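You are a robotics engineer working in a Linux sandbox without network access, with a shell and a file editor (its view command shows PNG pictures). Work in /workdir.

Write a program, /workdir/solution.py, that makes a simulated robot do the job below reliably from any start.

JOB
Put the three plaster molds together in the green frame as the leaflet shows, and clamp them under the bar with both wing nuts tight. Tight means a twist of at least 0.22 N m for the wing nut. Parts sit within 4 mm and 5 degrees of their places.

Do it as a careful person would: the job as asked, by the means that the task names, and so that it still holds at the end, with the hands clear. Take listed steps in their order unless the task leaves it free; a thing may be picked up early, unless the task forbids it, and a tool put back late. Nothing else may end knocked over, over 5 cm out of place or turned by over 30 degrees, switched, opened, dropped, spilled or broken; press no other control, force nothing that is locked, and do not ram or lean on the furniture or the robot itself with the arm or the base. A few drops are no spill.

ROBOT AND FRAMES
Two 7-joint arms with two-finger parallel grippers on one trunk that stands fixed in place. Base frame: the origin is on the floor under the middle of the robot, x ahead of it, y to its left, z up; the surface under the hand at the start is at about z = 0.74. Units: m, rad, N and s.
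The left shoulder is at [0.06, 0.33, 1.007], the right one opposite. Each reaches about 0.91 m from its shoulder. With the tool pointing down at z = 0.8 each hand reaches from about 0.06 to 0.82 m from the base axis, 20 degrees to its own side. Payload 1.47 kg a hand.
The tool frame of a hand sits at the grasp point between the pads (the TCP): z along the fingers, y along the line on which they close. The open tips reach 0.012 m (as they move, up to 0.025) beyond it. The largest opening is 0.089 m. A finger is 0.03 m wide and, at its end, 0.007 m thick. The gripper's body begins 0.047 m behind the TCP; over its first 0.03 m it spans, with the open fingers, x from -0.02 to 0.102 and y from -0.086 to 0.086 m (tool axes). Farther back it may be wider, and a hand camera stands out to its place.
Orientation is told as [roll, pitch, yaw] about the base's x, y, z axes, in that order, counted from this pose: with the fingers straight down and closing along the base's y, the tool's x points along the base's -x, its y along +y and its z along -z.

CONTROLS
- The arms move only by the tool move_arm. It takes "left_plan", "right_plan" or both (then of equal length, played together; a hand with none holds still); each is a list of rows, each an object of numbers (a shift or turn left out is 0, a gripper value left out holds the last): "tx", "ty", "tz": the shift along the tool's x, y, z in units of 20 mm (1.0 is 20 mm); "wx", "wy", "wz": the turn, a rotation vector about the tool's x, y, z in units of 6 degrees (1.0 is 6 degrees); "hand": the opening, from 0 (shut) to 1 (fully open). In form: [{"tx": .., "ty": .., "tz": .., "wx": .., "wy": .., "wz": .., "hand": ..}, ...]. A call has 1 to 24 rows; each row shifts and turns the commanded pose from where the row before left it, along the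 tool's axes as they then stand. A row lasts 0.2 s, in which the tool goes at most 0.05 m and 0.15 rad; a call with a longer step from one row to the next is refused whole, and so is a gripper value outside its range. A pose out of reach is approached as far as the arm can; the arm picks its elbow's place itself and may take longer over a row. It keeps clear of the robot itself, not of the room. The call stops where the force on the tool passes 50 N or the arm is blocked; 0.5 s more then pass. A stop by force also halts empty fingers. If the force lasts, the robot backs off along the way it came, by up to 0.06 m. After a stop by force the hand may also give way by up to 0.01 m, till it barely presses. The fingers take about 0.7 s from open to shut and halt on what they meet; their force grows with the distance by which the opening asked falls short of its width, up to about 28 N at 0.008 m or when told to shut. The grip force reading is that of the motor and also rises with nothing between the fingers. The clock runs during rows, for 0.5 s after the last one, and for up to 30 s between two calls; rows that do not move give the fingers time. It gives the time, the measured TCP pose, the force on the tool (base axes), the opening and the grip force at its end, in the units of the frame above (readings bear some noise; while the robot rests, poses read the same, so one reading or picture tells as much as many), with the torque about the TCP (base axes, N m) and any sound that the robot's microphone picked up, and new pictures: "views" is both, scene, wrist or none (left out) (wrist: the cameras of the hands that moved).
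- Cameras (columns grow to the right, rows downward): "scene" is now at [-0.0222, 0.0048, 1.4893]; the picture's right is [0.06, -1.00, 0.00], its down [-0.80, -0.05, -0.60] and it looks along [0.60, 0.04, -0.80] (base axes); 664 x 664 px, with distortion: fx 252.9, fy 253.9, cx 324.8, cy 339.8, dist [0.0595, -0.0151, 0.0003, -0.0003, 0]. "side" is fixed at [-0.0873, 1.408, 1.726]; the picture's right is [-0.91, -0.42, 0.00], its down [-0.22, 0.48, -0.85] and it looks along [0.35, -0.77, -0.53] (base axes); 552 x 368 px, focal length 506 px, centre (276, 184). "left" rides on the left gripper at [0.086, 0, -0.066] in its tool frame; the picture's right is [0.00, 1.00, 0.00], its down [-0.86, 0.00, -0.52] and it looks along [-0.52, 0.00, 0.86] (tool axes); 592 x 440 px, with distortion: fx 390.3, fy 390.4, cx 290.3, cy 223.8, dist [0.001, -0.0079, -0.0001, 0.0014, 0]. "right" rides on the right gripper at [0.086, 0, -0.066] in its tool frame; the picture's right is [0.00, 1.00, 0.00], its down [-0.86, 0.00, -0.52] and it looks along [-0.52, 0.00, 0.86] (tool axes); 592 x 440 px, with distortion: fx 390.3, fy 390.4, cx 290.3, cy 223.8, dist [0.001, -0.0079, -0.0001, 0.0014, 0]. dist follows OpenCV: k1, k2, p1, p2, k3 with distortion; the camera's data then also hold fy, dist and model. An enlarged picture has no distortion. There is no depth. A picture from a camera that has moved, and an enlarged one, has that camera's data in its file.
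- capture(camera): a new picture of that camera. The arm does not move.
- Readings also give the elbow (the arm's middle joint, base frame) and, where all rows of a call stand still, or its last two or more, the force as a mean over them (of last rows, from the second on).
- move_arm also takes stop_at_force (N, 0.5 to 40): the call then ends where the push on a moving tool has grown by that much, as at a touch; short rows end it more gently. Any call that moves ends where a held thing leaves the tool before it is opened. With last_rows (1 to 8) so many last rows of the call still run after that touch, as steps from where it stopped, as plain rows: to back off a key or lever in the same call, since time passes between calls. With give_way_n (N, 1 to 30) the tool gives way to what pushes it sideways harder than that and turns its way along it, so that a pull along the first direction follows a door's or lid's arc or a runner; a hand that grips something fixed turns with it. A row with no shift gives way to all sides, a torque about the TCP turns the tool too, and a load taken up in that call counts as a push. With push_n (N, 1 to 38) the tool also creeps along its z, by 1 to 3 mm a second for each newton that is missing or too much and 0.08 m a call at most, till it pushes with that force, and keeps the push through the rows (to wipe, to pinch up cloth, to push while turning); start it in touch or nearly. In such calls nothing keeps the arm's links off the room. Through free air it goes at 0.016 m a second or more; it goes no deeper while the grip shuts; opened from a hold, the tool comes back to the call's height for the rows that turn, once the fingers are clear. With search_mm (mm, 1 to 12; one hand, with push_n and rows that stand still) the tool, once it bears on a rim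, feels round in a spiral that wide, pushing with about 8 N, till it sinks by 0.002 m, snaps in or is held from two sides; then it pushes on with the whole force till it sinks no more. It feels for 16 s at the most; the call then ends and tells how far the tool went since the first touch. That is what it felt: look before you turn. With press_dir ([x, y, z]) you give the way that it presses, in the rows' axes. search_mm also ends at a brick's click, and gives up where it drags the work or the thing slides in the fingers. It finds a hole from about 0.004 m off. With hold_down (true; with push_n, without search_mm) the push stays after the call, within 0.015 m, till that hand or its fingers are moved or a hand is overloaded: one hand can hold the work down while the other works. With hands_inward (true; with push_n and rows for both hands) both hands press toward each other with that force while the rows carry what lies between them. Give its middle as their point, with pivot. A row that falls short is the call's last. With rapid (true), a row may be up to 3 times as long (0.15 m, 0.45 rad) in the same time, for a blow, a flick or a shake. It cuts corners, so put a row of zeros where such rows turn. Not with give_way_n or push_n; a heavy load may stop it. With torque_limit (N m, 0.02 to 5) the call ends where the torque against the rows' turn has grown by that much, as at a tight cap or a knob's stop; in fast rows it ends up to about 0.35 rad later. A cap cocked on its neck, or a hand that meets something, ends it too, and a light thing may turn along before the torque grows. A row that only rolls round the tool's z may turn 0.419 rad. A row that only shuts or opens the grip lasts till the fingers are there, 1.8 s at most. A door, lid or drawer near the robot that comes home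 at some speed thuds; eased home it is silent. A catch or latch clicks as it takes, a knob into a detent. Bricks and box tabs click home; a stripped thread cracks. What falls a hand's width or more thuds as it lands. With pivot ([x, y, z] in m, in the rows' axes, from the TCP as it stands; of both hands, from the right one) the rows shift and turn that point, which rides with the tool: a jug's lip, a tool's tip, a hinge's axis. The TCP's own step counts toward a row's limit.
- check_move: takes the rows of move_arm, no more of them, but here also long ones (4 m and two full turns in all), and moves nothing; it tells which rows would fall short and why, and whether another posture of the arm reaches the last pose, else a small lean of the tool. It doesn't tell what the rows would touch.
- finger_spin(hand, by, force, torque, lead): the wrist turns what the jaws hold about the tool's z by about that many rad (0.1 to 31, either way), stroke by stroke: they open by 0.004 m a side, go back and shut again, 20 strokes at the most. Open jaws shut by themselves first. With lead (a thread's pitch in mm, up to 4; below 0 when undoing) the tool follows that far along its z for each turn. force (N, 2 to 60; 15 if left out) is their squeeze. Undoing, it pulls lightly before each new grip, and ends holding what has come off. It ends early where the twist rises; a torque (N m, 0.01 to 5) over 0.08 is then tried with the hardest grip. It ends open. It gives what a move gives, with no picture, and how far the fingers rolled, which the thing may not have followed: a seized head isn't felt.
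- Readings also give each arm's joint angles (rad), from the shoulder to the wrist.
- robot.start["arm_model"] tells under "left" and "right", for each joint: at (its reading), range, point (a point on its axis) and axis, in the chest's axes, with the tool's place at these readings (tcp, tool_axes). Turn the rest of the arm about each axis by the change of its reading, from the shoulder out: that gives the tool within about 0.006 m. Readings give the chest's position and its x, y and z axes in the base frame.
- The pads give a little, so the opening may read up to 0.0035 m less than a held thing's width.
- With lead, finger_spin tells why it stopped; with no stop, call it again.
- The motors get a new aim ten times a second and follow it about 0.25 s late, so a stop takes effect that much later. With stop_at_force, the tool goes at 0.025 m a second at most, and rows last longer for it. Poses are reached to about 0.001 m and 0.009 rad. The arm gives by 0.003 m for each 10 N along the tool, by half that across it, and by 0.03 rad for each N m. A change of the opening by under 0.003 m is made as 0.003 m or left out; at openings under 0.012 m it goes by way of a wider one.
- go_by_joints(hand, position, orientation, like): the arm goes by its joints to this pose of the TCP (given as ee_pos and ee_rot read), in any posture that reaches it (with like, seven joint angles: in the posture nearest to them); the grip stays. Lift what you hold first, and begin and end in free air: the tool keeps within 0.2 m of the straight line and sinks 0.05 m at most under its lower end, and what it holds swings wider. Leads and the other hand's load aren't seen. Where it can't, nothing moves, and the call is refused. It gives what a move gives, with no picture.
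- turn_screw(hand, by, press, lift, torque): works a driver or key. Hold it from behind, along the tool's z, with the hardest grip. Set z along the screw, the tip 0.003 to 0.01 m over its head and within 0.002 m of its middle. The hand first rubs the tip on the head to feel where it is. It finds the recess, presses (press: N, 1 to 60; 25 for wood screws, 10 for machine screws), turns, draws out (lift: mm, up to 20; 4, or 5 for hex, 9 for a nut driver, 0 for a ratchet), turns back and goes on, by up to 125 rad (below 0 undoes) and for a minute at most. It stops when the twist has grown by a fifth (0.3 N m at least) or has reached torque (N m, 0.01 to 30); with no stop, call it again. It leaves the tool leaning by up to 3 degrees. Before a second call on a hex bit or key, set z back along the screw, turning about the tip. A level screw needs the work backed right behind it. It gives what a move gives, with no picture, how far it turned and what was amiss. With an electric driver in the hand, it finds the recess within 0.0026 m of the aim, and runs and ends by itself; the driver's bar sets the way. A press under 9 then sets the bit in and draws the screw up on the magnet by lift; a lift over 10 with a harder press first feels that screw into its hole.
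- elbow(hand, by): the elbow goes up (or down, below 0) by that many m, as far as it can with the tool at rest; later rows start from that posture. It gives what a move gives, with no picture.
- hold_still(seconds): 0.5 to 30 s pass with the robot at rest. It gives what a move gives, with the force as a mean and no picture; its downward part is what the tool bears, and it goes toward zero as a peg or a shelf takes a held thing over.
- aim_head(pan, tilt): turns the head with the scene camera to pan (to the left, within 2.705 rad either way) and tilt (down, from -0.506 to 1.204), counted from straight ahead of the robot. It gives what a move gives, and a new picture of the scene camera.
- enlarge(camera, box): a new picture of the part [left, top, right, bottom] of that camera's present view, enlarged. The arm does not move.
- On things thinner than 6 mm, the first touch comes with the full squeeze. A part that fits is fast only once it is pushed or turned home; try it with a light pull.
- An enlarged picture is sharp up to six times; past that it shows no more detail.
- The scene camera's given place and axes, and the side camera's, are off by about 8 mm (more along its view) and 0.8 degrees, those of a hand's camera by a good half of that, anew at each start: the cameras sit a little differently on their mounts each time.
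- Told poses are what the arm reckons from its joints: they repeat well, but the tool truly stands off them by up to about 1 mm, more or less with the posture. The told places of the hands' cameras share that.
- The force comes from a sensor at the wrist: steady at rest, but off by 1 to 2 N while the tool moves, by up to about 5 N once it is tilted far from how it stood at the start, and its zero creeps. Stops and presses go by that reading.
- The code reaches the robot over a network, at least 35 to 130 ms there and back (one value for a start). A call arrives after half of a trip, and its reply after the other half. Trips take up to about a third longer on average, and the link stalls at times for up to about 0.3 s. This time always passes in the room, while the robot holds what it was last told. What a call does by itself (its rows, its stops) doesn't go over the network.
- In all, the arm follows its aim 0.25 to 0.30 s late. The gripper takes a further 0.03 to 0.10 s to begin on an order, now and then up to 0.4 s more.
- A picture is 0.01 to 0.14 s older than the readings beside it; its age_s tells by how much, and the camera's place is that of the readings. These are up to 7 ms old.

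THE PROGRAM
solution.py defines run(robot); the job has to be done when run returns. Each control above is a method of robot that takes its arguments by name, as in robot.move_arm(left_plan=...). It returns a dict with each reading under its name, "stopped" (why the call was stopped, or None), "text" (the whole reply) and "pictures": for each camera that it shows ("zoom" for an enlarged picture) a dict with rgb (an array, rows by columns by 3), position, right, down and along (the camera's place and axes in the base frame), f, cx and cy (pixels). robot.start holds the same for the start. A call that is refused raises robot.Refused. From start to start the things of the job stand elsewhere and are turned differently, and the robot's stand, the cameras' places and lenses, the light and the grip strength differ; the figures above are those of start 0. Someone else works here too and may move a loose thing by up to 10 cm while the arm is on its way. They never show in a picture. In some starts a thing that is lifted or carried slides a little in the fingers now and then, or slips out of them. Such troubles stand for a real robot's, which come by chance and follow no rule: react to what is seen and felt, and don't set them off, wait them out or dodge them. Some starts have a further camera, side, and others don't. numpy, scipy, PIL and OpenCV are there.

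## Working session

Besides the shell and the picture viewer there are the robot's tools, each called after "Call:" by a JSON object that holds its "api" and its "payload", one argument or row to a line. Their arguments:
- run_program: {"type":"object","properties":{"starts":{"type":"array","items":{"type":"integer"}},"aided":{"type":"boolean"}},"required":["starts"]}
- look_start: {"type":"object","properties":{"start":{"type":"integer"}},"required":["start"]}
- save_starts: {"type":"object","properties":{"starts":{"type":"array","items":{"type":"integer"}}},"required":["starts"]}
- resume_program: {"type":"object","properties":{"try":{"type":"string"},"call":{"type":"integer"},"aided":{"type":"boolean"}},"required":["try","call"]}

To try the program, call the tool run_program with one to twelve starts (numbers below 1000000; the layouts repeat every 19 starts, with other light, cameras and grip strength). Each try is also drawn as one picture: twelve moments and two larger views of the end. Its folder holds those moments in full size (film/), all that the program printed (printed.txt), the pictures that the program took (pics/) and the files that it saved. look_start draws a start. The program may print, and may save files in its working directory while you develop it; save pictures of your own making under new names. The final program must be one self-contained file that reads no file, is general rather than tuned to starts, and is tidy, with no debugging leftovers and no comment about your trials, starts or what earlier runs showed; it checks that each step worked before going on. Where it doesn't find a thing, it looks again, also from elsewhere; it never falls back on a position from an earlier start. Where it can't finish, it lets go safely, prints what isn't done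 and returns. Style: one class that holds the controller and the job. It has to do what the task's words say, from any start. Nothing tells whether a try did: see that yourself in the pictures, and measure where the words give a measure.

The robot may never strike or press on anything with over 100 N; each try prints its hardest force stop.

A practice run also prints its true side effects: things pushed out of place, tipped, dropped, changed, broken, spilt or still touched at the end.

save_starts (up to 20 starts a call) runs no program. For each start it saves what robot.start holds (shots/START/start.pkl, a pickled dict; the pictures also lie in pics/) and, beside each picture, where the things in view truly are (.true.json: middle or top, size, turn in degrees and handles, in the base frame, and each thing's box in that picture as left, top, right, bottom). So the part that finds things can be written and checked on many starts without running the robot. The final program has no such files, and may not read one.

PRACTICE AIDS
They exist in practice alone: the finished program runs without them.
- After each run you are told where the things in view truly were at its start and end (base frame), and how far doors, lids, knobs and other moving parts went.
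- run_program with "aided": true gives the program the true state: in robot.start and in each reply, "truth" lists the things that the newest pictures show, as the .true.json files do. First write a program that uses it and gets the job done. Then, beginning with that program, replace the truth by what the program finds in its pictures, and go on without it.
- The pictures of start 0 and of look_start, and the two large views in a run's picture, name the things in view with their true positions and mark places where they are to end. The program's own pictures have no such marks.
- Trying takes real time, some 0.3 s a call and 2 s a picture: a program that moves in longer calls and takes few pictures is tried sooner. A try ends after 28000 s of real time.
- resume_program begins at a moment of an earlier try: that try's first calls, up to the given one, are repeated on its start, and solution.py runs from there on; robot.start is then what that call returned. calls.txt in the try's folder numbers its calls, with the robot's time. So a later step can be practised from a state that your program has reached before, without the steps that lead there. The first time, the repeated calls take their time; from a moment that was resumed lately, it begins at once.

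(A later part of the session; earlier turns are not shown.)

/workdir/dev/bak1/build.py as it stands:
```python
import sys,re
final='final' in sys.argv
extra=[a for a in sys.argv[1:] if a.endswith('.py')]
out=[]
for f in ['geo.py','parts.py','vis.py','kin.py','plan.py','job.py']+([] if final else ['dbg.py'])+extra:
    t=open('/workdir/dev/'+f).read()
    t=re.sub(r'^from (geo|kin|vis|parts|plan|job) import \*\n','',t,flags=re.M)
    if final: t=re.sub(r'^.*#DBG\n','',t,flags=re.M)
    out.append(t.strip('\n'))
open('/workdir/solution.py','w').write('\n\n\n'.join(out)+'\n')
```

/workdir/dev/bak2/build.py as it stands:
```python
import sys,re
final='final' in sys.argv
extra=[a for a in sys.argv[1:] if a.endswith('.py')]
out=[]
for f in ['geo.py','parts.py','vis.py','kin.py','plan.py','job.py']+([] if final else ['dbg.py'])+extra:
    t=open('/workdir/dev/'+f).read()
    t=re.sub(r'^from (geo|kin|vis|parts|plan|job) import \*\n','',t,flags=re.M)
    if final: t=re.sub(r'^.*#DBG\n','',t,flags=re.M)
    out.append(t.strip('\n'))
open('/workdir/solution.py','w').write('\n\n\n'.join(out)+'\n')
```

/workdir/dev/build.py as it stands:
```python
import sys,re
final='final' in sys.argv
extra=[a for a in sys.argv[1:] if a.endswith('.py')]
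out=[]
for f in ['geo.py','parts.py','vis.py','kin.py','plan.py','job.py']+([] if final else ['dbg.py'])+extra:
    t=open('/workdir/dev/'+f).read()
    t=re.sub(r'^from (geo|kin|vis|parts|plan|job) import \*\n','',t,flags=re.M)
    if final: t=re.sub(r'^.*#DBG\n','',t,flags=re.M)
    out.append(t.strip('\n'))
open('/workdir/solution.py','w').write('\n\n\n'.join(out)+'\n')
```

Call:
{"api": "run_program", "payload": {
  "starts": [112,113,114,115,116,117,118,119,120,121,122,123]
}}

```text
start 112: the program ran to its end; ended at 1292 s after 627 calls; force stops 0; side effects: none; picture: runs/043_start112/film.png
truly, at the start (base frame, m): mold foot middle [0.565, 0.335, 0.763], turned -90.0 degrees; mold half middle [0.549, 0.24, 0.785], turned -90.0 degrees; mold half middle [0.589, -0.212, 0.785], turned 28.0 degrees; mold collar middle [0.348, -0.307, 0.764], turned 98.0 degrees; mold foot middle [0.45, 0.335, 0.763], turned -90.0 degrees; mold half middle [0.382, 0.258, 0.785], turned -75.0 degrees; mold half middle [0.451, -0.24, 0.785], turned 90.0 degrees; mold collar middle [0.45, -0.335, 0.764], turned -90.0 degrees; mold foot middle [0.332, 0.366, 0.763], turned 95.0 degrees; mold half middle [0.295, 0.229, 0.785], turned 171.0 degrees; mold half middle [0.277, -0.442, 0.761], turned -25.0 degrees; mold collar middle [0.436, -0.425, 0.758], turned -75.0 degrees; clamp bar middle [0.39, 0.0, 0.761], turned -90.0 degrees; wing nut middle [0.32, 0.11, 0.763], turned -90.0 degrees; wing nut middle [0.36, -0.227, 0.759], turned -59.0 degrees; mold board middle [0.45, 0.0, 0.746], turned -90.0 degrees
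truly, at the end (base frame, m): mold foot middle [0.511, 0.0, 0.773], turned -90.0 degrees; mold half middle [0.531, 0.087, 0.812], turned -90.0 degrees; mold half middle [0.531, -0.087, 0.812], turned -91.0 degrees; mold collar middle [0.511, 0.088, 0.852], turned -90.0 degrees; mold foot middle [0.511, 0.088, 0.773], turned -90.0 degrees; mold half middle [0.531, 0.0, 0.812], turned -90.0 degrees; mold half middle [0.491, -0.087, 0.812], turned 89.0 degrees; mold collar middle [0.511, -0.087, 0.852], turned -91.0 degrees; mold foot middle [0.51, -0.087, 0.773], turned -90.0 degrees; mold half middle [0.491, 0.087, 0.812], turned 90.0 degrees; mold half middle [0.492, 0.001, 0.812], turned 90.0 degrees; mold collar middle [0.512, 0.001, 0.852], turned 90.0 degrees; clamp bar middle [0.511, 0.001, 0.873], turned -90.0 degrees; wing nut middle [0.51, -0.149, 0.894], turned -137.0 degrees; wing nut middle [0.511, 0.151, 0.894], turned -149.0 degrees
A nut slipped out of the fingers.
The molds are together and clamped.

start 113: the program ran to its end; ended at 1410 s after 678 calls; force stops 0; side effects: none; picture: runs/043_start113/film.png
truly, at the start (base frame, m): mold foot middle [0.679, 0.332, 0.76], turned -89.0 degrees; mold half middle [0.697, 0.26, 0.773], turned -6.0 degrees; mold half middle [0.717, -0.264, 0.773], turned 102.0 degrees; mold collar middle [0.391, -0.433, 0.752], turned 91.0 degrees; mold foot middle [0.5, 0.335, 0.763], turned -90.0 degrees; mold half middle [0.472, 0.246, 0.785], turned -89.0 degrees; mold half middle [0.369, -0.19, 0.785], turned 120.0 degrees; mold collar middle [0.403, -0.288, 0.764], turned 91.0 degrees; mold foot middle [0.362, 0.366, 0.763], turned 0.0 degrees; mold half middle [0.351, 0.248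, 0.785], turned -176.0 degrees; mold half middle [0.366, -0.106, 0.785], turned 61.0 degrees; mold collar middle [0.632, -0.302, 0.764], turned -166.0 degrees; clamp bar middle [0.44, 0.0, 0.761], turned -90.0 degrees; wing nut middle [0.361, 0.133, 0.759], turned -10.0 degrees; wing nut middle [0.348, 0.037, 0.759], turned -23.0 degrees; mold board middle [0.5, 0.0, 0.746], turned -90.0 degrees
truly, at the end (base frame, m): mold foot middle [0.561, -0.089, 0.773], turned -90.0 degrees; mold half middle [0.541, 0.088, 0.812], turned 90.0 degrees; mold half middle [0.542, -0.088, 0.812], turned 90.0 degrees; mold collar middle [0.561, 0.088, 0.852], turned 90.0 degrees; mold foot middle [0.561, 0.0, 0.773], turned -90.0 degrees; mold half middle [0.581, 0.088, 0.812], turned -90.0 degrees; mold half middle [0.581, -0.089, 0.812], turned -90.0 degrees; mold collar middle [0.561, 0.0, 0.852], turned -90.0 degrees; mold foot middle [0.561, 0.088, 0.773], turned -90.0 degrees; mold half middle [0.542, 0.001, 0.812], turned 90.0 degrees; mold half middle [0.581, 0.001, 0.812], turned -90.0 degrees; mold collar middle [0.562, -0.088, 0.852], turned -90.0 degrees; clamp bar middle [0.561, 0.001, 0.873], turned -90.0 degrees; wing nut middle [0.561, -0.15, 0.894], turned -102.0 degrees; wing nut middle [0.56, 0.15, 0.894], turned -149.0 degrees
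A collar slipped out of the fingers.
A collar slipped out of the fingers.
The molds are together and clamped.

start 114: the program ran to its end; ended at 1454 s after 696 calls; force stops 0; side effects: none; picture: runs/043_start114/film.png
truly, at the start (base frame, m): mold foot middle [0.739, 0.375, 0.759], turned 30.0 degrees; mold half middle [0.649, 0.29, 0.785], turned -90.0 degrees; mold half middle [0.75, -0.23, 0.773], turned -66.0 degrees; mold collar middle [0.576, -0.374, 0.759], turned -175.0 degrees; mold foot middle [0.492, 0.284, 0.763], turned 29.0 degrees; mold half middle [0.579, 0.287, 0.785], turned -120.0 degrees; mold half middle [0.559, -0.169, 0.785], turned -31.0 degrees; mold collar middle [0.677, -0.349, 0.761], turned 90.0 degrees; mold foot middle [0.426, 0.423, 0.763], turned 14.0 degrees; mold half middle [0.399, 0.156, 0.785], turned -146.0 degrees; mold half middle [0.41, -0.177, 0.785], turned -123.0 degrees; mold collar middle [0.432, -0.351, 0.761], turned -96.0 degrees; clamp bar middle [0.49, 0.05, 0.761], turned -90.0 degrees; wing nut middle [0.363, 0.246, 0.751], turned 128.0 degrees; wing nut middle [0.42, -0.06, 0.763], turned -90.0 degrees; mold board middle [0.55, 0.05, 0.746], turned -90.0 degrees
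truly, at the end (base frame, m): mold foot middle [0.61, -0.037, 0.773], turned 90.0 degrees; mold half middle [0.631, 0.137, 0.812], turned -90.0 degrees; mold half middle [0.59, -0.036, 0.812], turned 90.0 degrees; mold collar middle [0.611, -0.036, 0.852], turned 90.0 degrees; mold foot middle [0.61, 0.051, 0.773], turned -90.0 degrees; mold half middle [0.631, 0.051, 0.812], turned -90.0 degrees; mold half middle [0.591, 0.051, 0.812], turned 90.0 degrees; mold collar middle [0.612, 0.138, 0.852], turned 90.0 degrees; mold foot middle [0.611, 0.138, 0.773], turned -90.0 degrees; mold half middle [0.591, 0.138, 0.812], turned 90.0 degrees; mold half middle [0.63, -0.036, 0.812], turned -90.0 degrees; mold collar middle [0.611, 0.051, 0.852], turned 89.0 degrees; clamp bar middle [0.61, 0.051, 0.873], turned -90.0 degrees; wing nut middle [0.61, 0.201, 0.894], turned 42.0 degrees; wing nut middle [0.609, -0.099, 0.894], turned 73.0 degrees
A foot slipped out of the fingers.
A foot slipped out of the fingers.
A half wasn't gripped; trying anew.
A half slipped out of the fingers.
A half wasn't gripped; trying anew.
The molds are together and clamped.

start 115: the program ran to its end; ended at 1220 s after 594 calls; force stops 0; side effects: none; picture: runs/043_start115/film.png
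truly, at the start (base frame, m): mold foot middle [0.565, 0.285, 0.763], turned -90.0 degrees; mold half middle [0.55, 0.194, 0.785], turned -131.0 degrees; mold half middle [0.643, -0.308, 0.773], turned 0.0 degrees; mold collar middle [0.591, -0.473, 0.759], turned -12.0 degrees; mold foot middle [0.45, 0.285, 0.763], turned -90.0 degrees; mold half middle [0.449, 0.19, 0.785], turned -90.0 degrees; mold half middle [0.43, -0.269, 0.785], turned -174.0 degrees; mold collar middle [0.485, -0.385, 0.764], turned -94.0 degrees; mold foot middle [0.321, 0.322, 0.763], turned -108.0 degrees; mold half middle [0.351, 0.205, 0.785], turned 99.0 degrees; mold half middle [0.295, -0.216, 0.785], turned -35.0 degrees; mold collar middle [0.38, -0.45, 0.762], turned 168.0 degrees; clamp bar middle [0.39, -0.05, 0.761], turned -90.0 degrees; wing nut middle [0.264, 0.167, 0.751], turned 113.0 degrees; wing nut middle [0.319, -0.079, 0.759], turned -172.0 degrees; mold frame middle [0.51, -0.05, 0.821], turned -90.0 degrees
truly, at the end (base frame, m): mold foot middle [0.51, -0.05, 0.773], turned -90.0 degrees; mold half middle [0.531, 0.037, 0.812], turned -90.0 degrees; mold half middle [0.53, -0.138, 0.812], turned -90.0 degrees; mold collar middle [0.51, -0.051, 0.852], turned -90.0 degrees; mold foot middle [0.511, 0.038, 0.773], turned -90.0 degrees; mold half middle [0.49, -0.051, 0.812], turned 90.0 degrees; mold half middle [0.531, -0.051, 0.812], turned -90.0 degrees; mold collar middle [0.51, -0.138, 0.852], turned -90.0 degrees; mold foot middle [0.51, -0.138, 0.773], turned 90.0 degrees; mold half middle [0.492, 0.038, 0.812], turned 90.0 degrees; mold half middle [0.49, -0.138, 0.812], turned 90.0 degrees; mold collar middle [0.512, 0.037, 0.852], turned -90.0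 degrees; clamp bar middle [0.509, -0.051, 0.873], turned -90.0 degrees; wing nut middle [0.509, -0.2, 0.894], turned -105.0 degrees; wing nut middle [0.511, 0.1, 0.894], turned -166.0 degrees
The molds are together and clamped.

start 116: the program ran to its end; ended at 1409 s after 657 calls; force stops 0; side effects: none; picture: runs/043_start116/film.png
truly, at the start (base frame, m): mold foot middle [0.59, 0.358, 0.757], turned 178.0 degrees; mold half middle [0.476, 0.284, 0.785], turned 14.0 degrees; mold half middle [0.497, -0.18, 0.785], turned -175.0 degrees; mold collar middle [0.506, -0.36, 0.761], turned 160.0 degrees; mold foot middle [0.4, 0.385, 0.763], turned -90.0 degrees; mold half middle [0.39, 0.286, 0.785], turned 109.0 degrees; mold half middle [0.413, -0.19, 0.785], turned 102.0 degrees; mold collar middle [0.391, -0.367, 0.752], turned 90.0 degrees; mold foot middle [0.283, 0.354, 0.763], turned -111.0 degrees; mold half middle [0.264, 0.243, 0.785], turned -68.0 degrees; mold half middle [0.301, -0.19, 0.785], turned 90.0 degrees; mold collar middle [0.348, -0.282, 0.764], turned -115.0 degrees; clamp bar middle [0.34, 0.05, 0.761], turned -90.0 degrees; wing nut middle [0.237, -0.101, 0.757], turned -44.0 degrees; wing nut middle [0.277, 0.003, 0.759], turned 47.0 degrees; mold frame middle [0.46, 0.05, 0.821], turned -90.0 degrees
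truly, at the end (base frame, m): mold foot middle [0.46, 0.138, 0.773], turned 90.0 degrees; mold half middle [0.48, 0.05, 0.812], turned -90.0 degrees; mold half middle [0.48, -0.037, 0.812], turned -90.0 degrees; mold collar middle [0.461, -0.037, 0.852], turned -90.0 degrees; mold foot middle [0.46, 0.051, 0.773], turned -90.0 degrees; mold half middle [0.44, 0.138, 0.812], turned 90.0 degrees; mold half middle [0.48, 0.139, 0.812], turned -90.0 degrees; mold collar middle [0.459, 0.138, 0.852], turned -90.0 degrees; mold foot middle [0.46, -0.037, 0.773], turned 90.0 degrees; mold half middle [0.441, -0.037, 0.812], turned 90.0 degrees; mold half middle [0.441, 0.051, 0.812], turned 90.0 degrees; mold collar middle [0.46, 0.051, 0.852], turned 90.0 degrees; clamp bar middle [0.46, 0.052, 0.873], turned -90.0 degrees; wing nut middle [0.459, 0.201, 0.894], turned -143.0 degrees; wing nut middle [0.46, -0.099, 0.894], turned -104.0 degrees
The molds are together and clamped.

start 117: the program ran to its end; ended at 1485 s after 688 calls; force stops 0; side effects: none; picture: runs/043_start117/film.png
truly, at the start (base frame, m): mold foot middle [0.571, 0.326, 0.762], turned -110.0 degrees; mold half middle [0.472, 0.249, 0.785], turned 170.0 degrees; mold half middle [0.61, -0.312, 0.766], turned -105.0 degrees; mold collar middle [0.398, -0.433, 0.758], turned 129.0 degrees; mold foot middle [0.409, 0.326, 0.763], turned 77.0 degrees; mold half middle [0.399, 0.24, 0.785], turned -90.0 degrees; mold half middle [0.423, -0.214, 0.785], turned 170.0 degrees; mold collar middle [0.548, -0.359, 0.764], turned -55.0 degrees; mold foot middle [0.276, 0.369, 0.763], turned -67.0 degrees; mold half middle [0.313, 0.239, 0.785], turned -10.0 degrees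; mold half middle [0.279, -0.233, 0.785], turned 82.0 degrees; mold collar middle [0.3, -0.428, 0.758], turned -178.0 degrees; clamp bar middle [0.34, 0.0, 0.761], turned -90.0 degrees; wing nut middle [0.265, -0.017, 0.759], turned 152.0 degrees; wing nut middle [0.252, 0.041, 0.759], turned 135.0 degrees; mold frame middle [0.46, 0.0, 0.821], turned -90.0 degrees
truly, at the end (base frame, m): mold foot middle [0.46, 0.088, 0.773], turned -90.0 degrees; mold half middle [0.48, -0.088, 0.812], turned -90.0 degrees; mold half middle [0.441, -0.088, 0.812], turned 90.0 degrees; mold collar middle [0.461, 0.001, 0.852], turned -90.0 degrees; mold foot middle [0.46, 0.0, 0.773], turned 90.0 degrees; mold half middle [0.48, 0.087, 0.812], turned -90.0 degrees; mold half middle [0.48, 0.001, 0.812], turned -90.0 degrees; mold collar middle [0.461, -0.088, 0.852], turned -90.0 degrees; mold foot middle [0.46, -0.088, 0.773], turned -90.0 degrees; mold half middle [0.441, 0.087, 0.812], turned 90.0 degrees; mold half middle [0.441, 0.001, 0.812], turned 90.0 degrees; mold collar middle [0.46, 0.087, 0.852], turned 90.0 degrees; clamp bar middle [0.46, -0.001, 0.873], turned -90.0 degrees; wing nut middle [0.459, 0.15, 0.894], turned -149.0 degrees; wing nut middle [0.459, -0.15, 0.894], turned 45.0 degrees
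A nut slipped out of the fingers.
Things lie otherwise than was thought; planning anew.
A nut slipped out of the fingers.
The molds are together and clamped.

start 118: the program ran to its end; ended at 1821 s after 824 calls; force stops 0; side effects: none; picture: runs/043_start118/film.png
truly, at the start (base frame, m): mold foot middle [0.589, 0.312, 0.759], turned 66.0 degrees; mold half middle [0.482, 0.232, 0.785], turned 11.0 degrees; mold half middle [0.501, -0.24, 0.785], turned 90.0 degrees; mold collar middle [0.538, -0.427, 0.758], turned 4.0 degrees; mold foot middle [0.4, 0.335, 0.763], turned -90.0 degrees; mold half middle [0.399, 0.245, 0.785], turned -10.0 degrees; mold half middle [0.401, -0.24, 0.785], turned 90.0 degrees; mold collar middle [0.404, -0.42, 0.752], turned -87.0 degrees; mold foot middle [0.274, 0.388, 0.763], turned 73.0 degrees; mold half middle [0.293, 0.3, 0.785], turned 37.0 degrees; mold half middle [0.313, -0.226, 0.785], turned -45.0 degrees; mold collar middle [0.28, -0.411, 0.76], turned -39.0 degrees; clamp bar middle [0.34, 0.0, 0.761], turned -90.0 degrees; wing nut middle [0.262, 0.16, 0.759], turned -150.0 degrees; wing nut middle [0.261, -0.069, 0.759], turned -173.0 degrees; mold frame middle [0.46, 0.0, 0.821], turned -90.0 degrees
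truly, at the end (base frame, m): mold foot middle [0.461, 0.0, 0.773], turned 90.0 degrees; mold half middle [0.442, -0.088, 0.812], turned 90.0 degrees; mold half middle [0.481, 0.089, 0.812], turned -90.0 degrees; mold collar middle [0.462, -0.088, 0.852], turned -90.0 degrees; mold foot middle [0.461, 0.089, 0.773], turned -90.0 degrees; mold half middle [0.481, 0.0, 0.812], turned -90.0 degrees; mold half middle [0.442, 0.0, 0.812], turned 90.0 degrees; mold collar middle [0.461, 0.089, 0.852], turned 91.0 degrees; mold foot middle [0.461, -0.088, 0.773], turned 90.0 degrees; mold half middle [0.441, 0.089, 0.812], turned 90.0 degrees; mold half middle [0.481, -0.087, 0.812], turned -90.0 degrees; mold collar middle [0.462, 0.0, 0.852], turned -90.0 degrees; clamp bar middle [0.461, 0.0, 0.873], turned -90.0 degrees; wing nut middle [0.46, -0.149, 0.894], turned -136.0 degrees; wing nut middle [0.46, 0.151, 0.894], turned -164.0 degrees
A foot wasn't gripped; trying anew.
A half slipped out of the fingers.
A nut slipped out of the fingers.
The molds are together and clamped.

start 119: the program ran to its end; ended at 1533 s after 707 calls; force stops 0; side effects: none; picture: runs/043_start119/film.png
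truly, at the start (base frame, m): mold foot middle [0.7, 0.406, 0.758], turned -63.0 degrees; mold half middle [0.599, 0.29, 0.785], turned -90.0 degrees; mold half middle [0.601, -0.19, 0.785], turned 90.0 degrees; mold collar middle [0.603, -0.312, 0.764], turned 27.0 degrees; mold foot middle [0.532, 0.374, 0.763], turned 100.0 degrees; mold half middle [0.499, 0.29, 0.785], turned -90.0 degrees; mold half middle [0.537, -0.165, 0.785], turned 88.0 degrees; mold collar middle [0.427, -0.375, 0.759], turned -19.0 degrees; mold foot middle [0.37, 0.446, 0.762], turned 115.0 degrees; mold half middle [0.414, 0.309, 0.785], turned -5.0 degrees; mold half middle [0.346, -0.198, 0.785], turned -80.0 degrees; mold collar middle [0.385, -0.285, 0.764], turned -90.0 degrees; clamp bar middle [0.44, 0.05, 0.761], turned -90.0 degrees; wing nut middle [0.368, -0.055, 0.759], turned 68.0 degrees; wing nut middle [0.351, 0.04, 0.759], turned 94.0 degrees; mold board middle [0.5, 0.05, 0.746], turned -90.0 degrees
truly, at the end (base frame, m): mold foot middle [0.561, -0.037, 0.773], turned -90.0 degrees; mold half middle [0.581, 0.05, 0.812], turned -90.0 degrees; mold half middle [0.542, 0.05, 0.812], turned 90.0 degrees; mold collar middle [0.562, -0.037, 0.852], turned 90.0 degrees; mold foot middle [0.561, 0.05, 0.773], turned -90.0 degrees; mold half middle [0.581, 0.139, 0.812], turned -90.0 degrees; mold half middle [0.542, -0.037, 0.812], turned 90.0 degrees; mold collar middle [0.561, 0.139, 0.852], turned -90.0 degrees; mold foot middle [0.561, 0.139, 0.773], turned 90.0 degrees; mold half middle [0.541, 0.138, 0.812], turned 90.0 degrees; mold half middle [0.582, -0.037, 0.812], turned -90.0 degrees; mold collar middle [0.562, 0.05, 0.852], turned -90.0 degrees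; clamp bar middle [0.561, 0.05, 0.873], turned -90.0 degrees; wing nut middle [0.561, -0.1, 0.894], turned -97.0 degrees; wing nut middle [0.56, 0.2, 0.894], turned -143.0 degrees
A foot slipped out of the fingers.
A half wasn't gripped; trying anew.
A collar slipped out of the fingers.
Things lie otherwise than was thought; planning anew.
Things lie otherwise than was thought; planning anew.
The molds are together and clamped.

start 120: the program ran to its end; ended at 1449 s after 693 calls; force stops 0; side effects: none; picture: runs/043_start120/film.png
truly, at the start (base frame, m): mold foot middle [0.626, 0.395, 0.761], turned 57.0 degrees; mold half middle [0.602, 0.265, 0.785], turned 148.0 degrees; mold half middle [0.662, -0.219, 0.773], turned 137.0 degrees; mold collar middle [0.581, -0.32, 0.764], turned -33.0 degrees; mold foot middle [0.45, 0.385, 0.763], turned -90.0 degrees; mold half middle [0.449, 0.29, 0.785], turned -90.0 degrees; mold half middle [0.468, -0.16, 0.785], turned 96.0 degrees; mold collar middle [0.45, -0.285, 0.764], turned -90.0 degrees; mold foot middle [0.303, 0.429, 0.763], turned 169.0 degrees; mold half middle [0.303, 0.329, 0.785], turned 81.0 degrees; mold half middle [0.337, -0.193, 0.785], turned -107.0 degrees; mold collar middle [0.401, -0.381, 0.758], turned 175.0 degrees; clamp bar middle [0.39, 0.05, 0.761], turned -90.0 degrees; wing nut middle [0.338, 0.261, 0.759], turned 40.0 degrees; wing nut middle [0.32, -0.344, 0.753], turned -164.0 degrees; mold frame middle [0.51, 0.05, 0.821], turned -90.0 degrees
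truly, at the end (base frame, m): mold foot middle [0.512, 0.138, 0.773], turned -90.0 degrees; mold half middle [0.532, 0.138, 0.812], turned -90.0 degrees; mold half middle [0.493, -0.038, 0.812], turned 90.0 degrees; mold collar middle [0.513, -0.038, 0.852], turned 90.0 degrees; mold foot middle [0.512, 0.049, 0.773], turned -90.0 degrees; mold half middle [0.532, 0.049, 0.812], turned -90.0 degrees; mold half middle [0.532, -0.038, 0.812], turned -90.0 degrees; mold collar middle [0.513, 0.049, 0.852], turned -90.0 degrees; mold foot middle [0.512, -0.038, 0.773], turned 90.0 degrees; mold half middle [0.493, 0.137, 0.812], turned 90.0 degrees; mold half middle [0.493, 0.049, 0.812], turned 90.0 degrees; mold collar middle [0.513, 0.138, 0.852], turned 90.0 degrees; clamp bar middle [0.512, 0.05, 0.873], turned -90.0 degrees; wing nut middle [0.511, 0.2, 0.894], turned -137.0 degrees; wing nut middle [0.511, -0.1, 0.894], turned -146.0 degrees
A foot wasn't gripped; trying anew.
The molds are together and clamped.

start 121: the program ran to its end; ended at 1433 s after 683 calls; force stops 0; side effects: none; picture: runs/043_start121/film.png
truly, at the start (base frame, m): mold foot middle [0.595, 0.277, 0.763], turned 22.0 degrees; mold half middle [0.549, 0.19, 0.785], turned -90.0 degrees; mold half middle [0.605, -0.283, 0.785], turned 16.0 degrees; mold collar middle [0.601, -0.426, 0.762], turned 166.0 degrees; mold foot middle [0.45, 0.285, 0.763], turned -90.0 degrees; mold half middle [0.449, 0.19, 0.785], turned -90.0 degrees; mold half middle [0.476, -0.296, 0.785], turned 52.0 degrees; mold collar middle [0.49, -0.457, 0.759], turned -88.0 degrees; mold foot middle [0.352, 0.35, 0.761], turned 173.0 degrees; mold half middle [0.311, 0.236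, 0.785], turned -132.0 degrees; mold half middle [0.345, -0.269, 0.785], turned 12.0 degrees; mold collar middle [0.335, -0.385, 0.764], turned -90.0 degrees; clamp bar middle [0.39, -0.05, 0.761], turned -90.0 degrees; wing nut middle [0.327, -0.096, 0.759], turned 4.0 degrees; wing nut middle [0.335, -0.171, 0.759], turned 116.0 degrees; mold frame middle [0.51, -0.05, 0.821], turned -90.0 degrees
truly, at the end (base frame, m): mold foot middle [0.51, -0.05, 0.773], turned -90.0 degrees; mold half middle [0.53, 0.037, 0.812], turned -90.0 degrees; mold half middle [0.531, -0.05, 0.812], turned -90.0 degrees; mold collar middle [0.511, -0.05, 0.852], turned 90.0 degrees; mold foot middle [0.51, 0.038, 0.773], turned -90.0 degrees; mold half middle [0.491, 0.037, 0.812], turned 90.0 degrees; mold half middle [0.531, -0.138, 0.812], turned -90.0 degrees; mold collar middle [0.511, -0.138, 0.852], turned -90.0 degrees; mold foot middle [0.51, -0.138, 0.773], turned -90.0 degrees; mold half middle [0.491, -0.139, 0.812], turned 90.0 degrees; mold half middle [0.491, -0.051, 0.812], turned 90.0 degrees; mold collar middle [0.51, 0.037, 0.852], turned 90.0 degrees; clamp bar middle [0.509, -0.05, 0.873], turned -90.0 degrees; wing nut middle [0.51, -0.2, 0.894], turned -163.0 degrees; wing nut middle [0.509, 0.1, 0.894], turned 33.0 degrees
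A collar slipped out of the fingers.
Things lie otherwise than was thought; planning anew.
Things lie otherwise than was thought; planning anew.
The molds are together and clamped.

start 122: the program ran to its end; ended at 1621 s after 748 calls; force stops 0; side effects: none; picture: runs/043_start122/film.png
truly, at the start (base frame, m): mold foot middle [0.682, 0.434, 0.758], turned -179.0 degrees; mold half middle [0.647, 0.315, 0.785], turned -146.0 degrees; mold half middle [0.626, -0.127, 0.785], turned -79.0 degrees; mold collar middle [0.614, -0.311, 0.759], turned -91.0 degrees; mold foot middle [0.5, 0.435, 0.763], turned -90.0 degrees; mold half middle [0.517, 0.321, 0.785], turned -148.0 degrees; mold half middle [0.342, -0.098, 0.785], turned -92.0 degrees; mold collar middle [0.516, -0.299, 0.761], turned 92.0 degrees; mold foot middle [0.366, 0.5, 0.761], turned 165.0 degrees; mold half middle [0.384, 0.393, 0.785], turned 93.0 degrees; mold half middle [0.411, -0.122, 0.785], turned -129.0 degrees; mold collar middle [0.385, -0.235, 0.764], turned -90.0 degrees; clamp bar middle [0.44, 0.1, 0.761], turned -90.0 degrees; wing nut middle [0.334, 0.098, 0.757], turned -172.0 degrees; wing nut middle [0.351, 0.263, 0.759], turned 120.0 degrees; mold board middle [0.5, 0.1, 0.746], turned -90.0 degrees
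truly, at the end (base frame, m): mold foot middle [0.561, 0.013, 0.773], turned -90.0 degrees; mold half middle [0.582, 0.188, 0.812], turned -91.0 degrees; mold half middle [0.582, 0.013, 0.812], turned -90.0 degrees; mold collar middle [0.561, 0.101, 0.852], turned 90.0 degrees; mold foot middle [0.562, 0.1, 0.773], turned -90.0 degrees; mold half middle [0.541, 0.101, 0.812], turned 90.0 degrees; mold half middle [0.542, 0.013, 0.812], turned 90.0 degrees; mold collar middle [0.561, 0.188, 0.852], turned -91.0 degrees; mold foot middle [0.562, 0.189, 0.773], turned 90.0 degrees; mold half middle [0.542, 0.188, 0.812], turned 89.0 degrees; mold half middle [0.581, 0.101, 0.812], turned -90.0 degrees; mold collar middle [0.562, 0.013, 0.852], turned -90.0 degrees; clamp bar middle [0.562, 0.101, 0.873], turned -90.0 degrees; wing nut middle [0.561, 0.251, 0.894], turned 39.0 degrees; wing nut middle [0.561, -0.049, 0.894], turned -124.0 degrees
A foot slipped out of the fingers.
A nut slipped out of the fingers.
The molds are together and clamped.

start 123: the program ran to its end; ended at 1448 s after 659 calls; force stops 0; side effects: none; picture: runs/043_start123/film.png
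truly, at the start (base frame, m): mold foot middle [0.622, 0.39, 0.762], turned 139.0 degrees; mold half middle [0.583, 0.276, 0.785], turned -111.0 degrees; mold half middle [0.551, -0.19, 0.785], turned 90.0 degrees; mold collar middle [0.598, -0.367, 0.759], turned -178.0 degrees; mold foot middle [0.45, 0.385, 0.763], turned -90.0 degrees; mold half middle [0.421, 0.264, 0.785], turned -88.0 degrees; mold half middle [0.316, -0.108, 0.785], turned -41.0 degrees; mold collar middle [0.505, -0.381, 0.752], turned -77.0 degrees; mold foot middle [0.338, 0.434, 0.763], turned -83.0 degrees; mold half middle [0.349, 0.29, 0.785], turned -90.0 degrees; mold half middle [0.351, -0.19, 0.785], turned 90.0 degrees; mold collar middle [0.387, -0.255, 0.764], turned 89.0 degrees; clamp bar middle [0.39, 0.05, 0.761], turned -90.0 degrees; wing nut middle [0.319, 0.201, 0.759], turned -17.0 degrees; wing nut middle [0.279, 0.065, 0.751], turned 129.0 degrees; mold frame middle [0.51, 0.05, 0.821], turned -90.0 degrees
truly, at the end (base frame, m): mold foot middle [0.51, 0.138, 0.773], turned -90.0 degrees; mold half middle [0.53, 0.05, 0.812], turned -90.0 degrees; mold half middle [0.491, 0.05, 0.812], turned 90.0 degrees; mold collar middle [0.51, 0.05, 0.852], turned 90.0 degrees; mold foot middle [0.51, 0.05, 0.773], turned -90.0 degrees; mold half middle [0.53, 0.138, 0.812], turned -90.0 degrees; mold half middle [0.531, -0.038, 0.812], turned -90.0 degrees; mold collar middle [0.51, 0.139, 0.852], turned -90.0 degrees; mold foot middle [0.511, -0.038, 0.773], turned -90.0 degrees; mold half middle [0.49, 0.138, 0.812], turned 90.0 degrees; mold half middle [0.491, -0.038, 0.812], turned 90.0 degrees; mold collar middle [0.51, -0.038, 0.852], turned 90.0 degrees;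 clamp bar middle [0.51, 0.051, 0.873], turned -90.0 degrees; wing nut middle [0.51, -0.1, 0.894], turned -97.0 degrees; wing nut middle [0.509, 0.2, 0.894], turned -151.0 degrees
The molds are together and clamped.
```

```bash
cd /workdir/runs; ls -d 04[3-9]* | tr '\n' ' '; echo; for d in 043_*; do echo "== $d: $(grep 'twisted 0.33' $d/log.txt | awk -F'[][]' '{n=split($2,a," "); printf "%s %s %s | ", a[n-2],a[n-1],a[n]}') $(grep 'nuts at' $d/log.txt)"; grep "^SURVEY\|^LOOK\|short\|aside\|Error\|rough" $d/log.txt | cut -c1-90 | tail -n +2 | tr '\n' ';'; echo; done
```

```text
043_start112 043_start113 043_start114 043_start115 043_start116 043_start117 043_start118 043_start119 043_start120 043_start121 043_start122 043_start123 
== 043_start112: 0.33 0.36 0.37 | 0.35 0.34 0.33 |  nuts at [142.4, 142.3]
LOOK FOR [ 0.386 -0.177  0.794] ['nut'] t 808.3;
== 043_start113: 0.33 0.37 0.38 | 0.34 0.3 0.36 |  nuts at [142.5, 142.5]
LOOK FOR [ 0.415 -0.28   0.865] ['collar'] t 527.5;LOOK FOR [ 0.403 -0.434  0.788] ['collar'] t 606.7;
== 043_start114: 0.29 0.39 0.36 | 0.29 0.34 0.37 |  nuts at [142.9, 142.7]
LOOK FOR [0.731 0.373 0.883] ['foot'] t 210.4;LOOK FOR [0.749 0.396 0.796] ['foot'] t 243.6;LOOK FOR [0.58  0.288 0.785] [] t 363.4;LOOK FOR [0.426 0.14  0.878] ['half'] t 407.4;
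== 043_start115: 0.3 0.29 0.42 | 0.38 0.39 0.36 |  nuts at [142.4, 142.4]

== 043_start116: 0.31 0.29 0.41 | 0.39 0.43 0.49 |  nuts at [142.4, 142.3]
LOOK NEARER [ 0.231 -0.103  0.759] [] t 90.8;
== 043_start117: 0.29 0.41 0.39 | 0.35 0.32 0.33 |  nuts at [142.4, 142.3]
LOOK FOR [0.3   0.056 0.851] ['nut'] t 752.6;LOOK FOR [ 0.27  -0.005  0.793] ['nut'] t 999.3;
== 043_start118: 0.29 0.42 0.34 | 0.3 0.36 0.36 |  nuts at [142.3, 142.3]
LOOK FOR [0.588 0.313 0.759] [] t 146.2;LOOK FOR [0.489 0.204 0.952] ['half'] t 289.8;SURVEY t 308.4;LOOK NEARER [ 0.315 -0.227  0.785] [] t 413.1;LOOK NEARER [ 0.501 -0.241  0.785] [] t 463.5;LOOK NEARER [ 0.401 -0.241  0.785] [] t 485.4;LOOK FOR [ 0.292 -0.062  0.807] ['nut'] t 1404.5;
== 043_start119: 0.33 0.29 0.39 | 0.37 0.33 0.41 |  nuts at [142.5, 142.6]
LOOK FOR [0.532 0.373 0.796] ['foot'] t 142.3;LOOK FOR [0.6   0.289 0.785] [] t 299.8;LOOK FOR [ 0.531 -0.268  0.904] ['collar'] t 658.9;
== 043_start120: 0.34 0.35 0.34 | 0.34 0.39 0.51 |  nuts at [142.3, 142.4]
LOOK NEARER [ 0.321 -0.348  0.753] [] t 88.3;LOOK FOR [0.627 0.393 0.761] [] t 205.9;MOVE nut [321.3, -343.7, 753.0] yaw -162.7 tilt 71.9 right park 8.2 w 0.046 rough lean 31 ;
== 043_start121: 0.31 0.34 0.36 | 0.31 0.49 0.52 |  nuts at [142.2, 142.5]
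LOOK FOR [ 0.601 -0.373  0.881] ['collar'] t 513.0;
== 043_start122: 0.34 0.47 0.43 | 0.34 0.37 0.36 |  nuts at [142.4, 142.6]
LOOK NEARER [0.333 0.103 0.759] [] t 86.6;LOOK FOR [0.635 0.425 0.857] ['foot'] t 241.4;LOOK FOR [0.339 0.116 0.861] ['nut'] t 1169.4;
== 043_start123: 0.29 0.29 0.42 | 0.43 0.46 0.47 |  nuts at [142.3, 142.5]
LOOK NEARER [0.278 0.066 0.751] [] t 92.6;MOVE nut [277.9, 65.3, 751.7] yaw 129.2 tilt 84.1 right park 8.5 w 0.037 rough lean 0 0 to;
```

```bash
cd /workdir/dev; python build.py final; wc -l ../solution.py; awk 'length>120' ../solution.py; python /tmp/unused.py; grep -n "LOG\|DBG\|SAVE\|STATE\|open(\|pickle\|truth" ../solution.py; python -m pyflakes ../solution.py 2>&1 | head; grep -n "^class \|^def run" ../solution.py; grep -n "#" ../solution.py | grep -v -- "-----" ; cp ../solution.py final_backup_3.py; sed -n '/def sits_in/,+8p' ../solution.py; grep -n -B3 "def sits_in" ../solution.py
```

```text
2223 ../solution.py
unused ['__init__']
undefined {'trouble'}
python3.13: No module named pyflakes
1488:class MoldAssembly:
2222:def run(robot):
319:SWELL = 0.5 * MM  # bright parts seem a little large, and so a little high
574:# Kinds of one colour and size, with their middle's height, their patch's radius and its least strength.
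1478:HOME = 1.8 * MM  # a part that stops higher than this over its place rests on a rim
    def sits_in(self, item, slot):
        """Whether a part is where a slot would have it, level and down; a nut is noted when it is screwed on."""
        if item.kind == "nut":
            return item.slot is slot
        offset = inverse(self.frame.pose @ slot) @ item.pose
        down = abs(offset[2, 3]) < 1.5 * MM and offset[2, 2] > np.cos(np.radians(2))
        return down and alike(item.kind, offset, np.eye(4), 0.004, 4)

    def take_stock(self):
1769-        self.scene = but(self.scene, item)
1770-        self.frame.riders = but(self.frame.riders, item)
1771-
1772:    def sits_in(self, item, slot):
```

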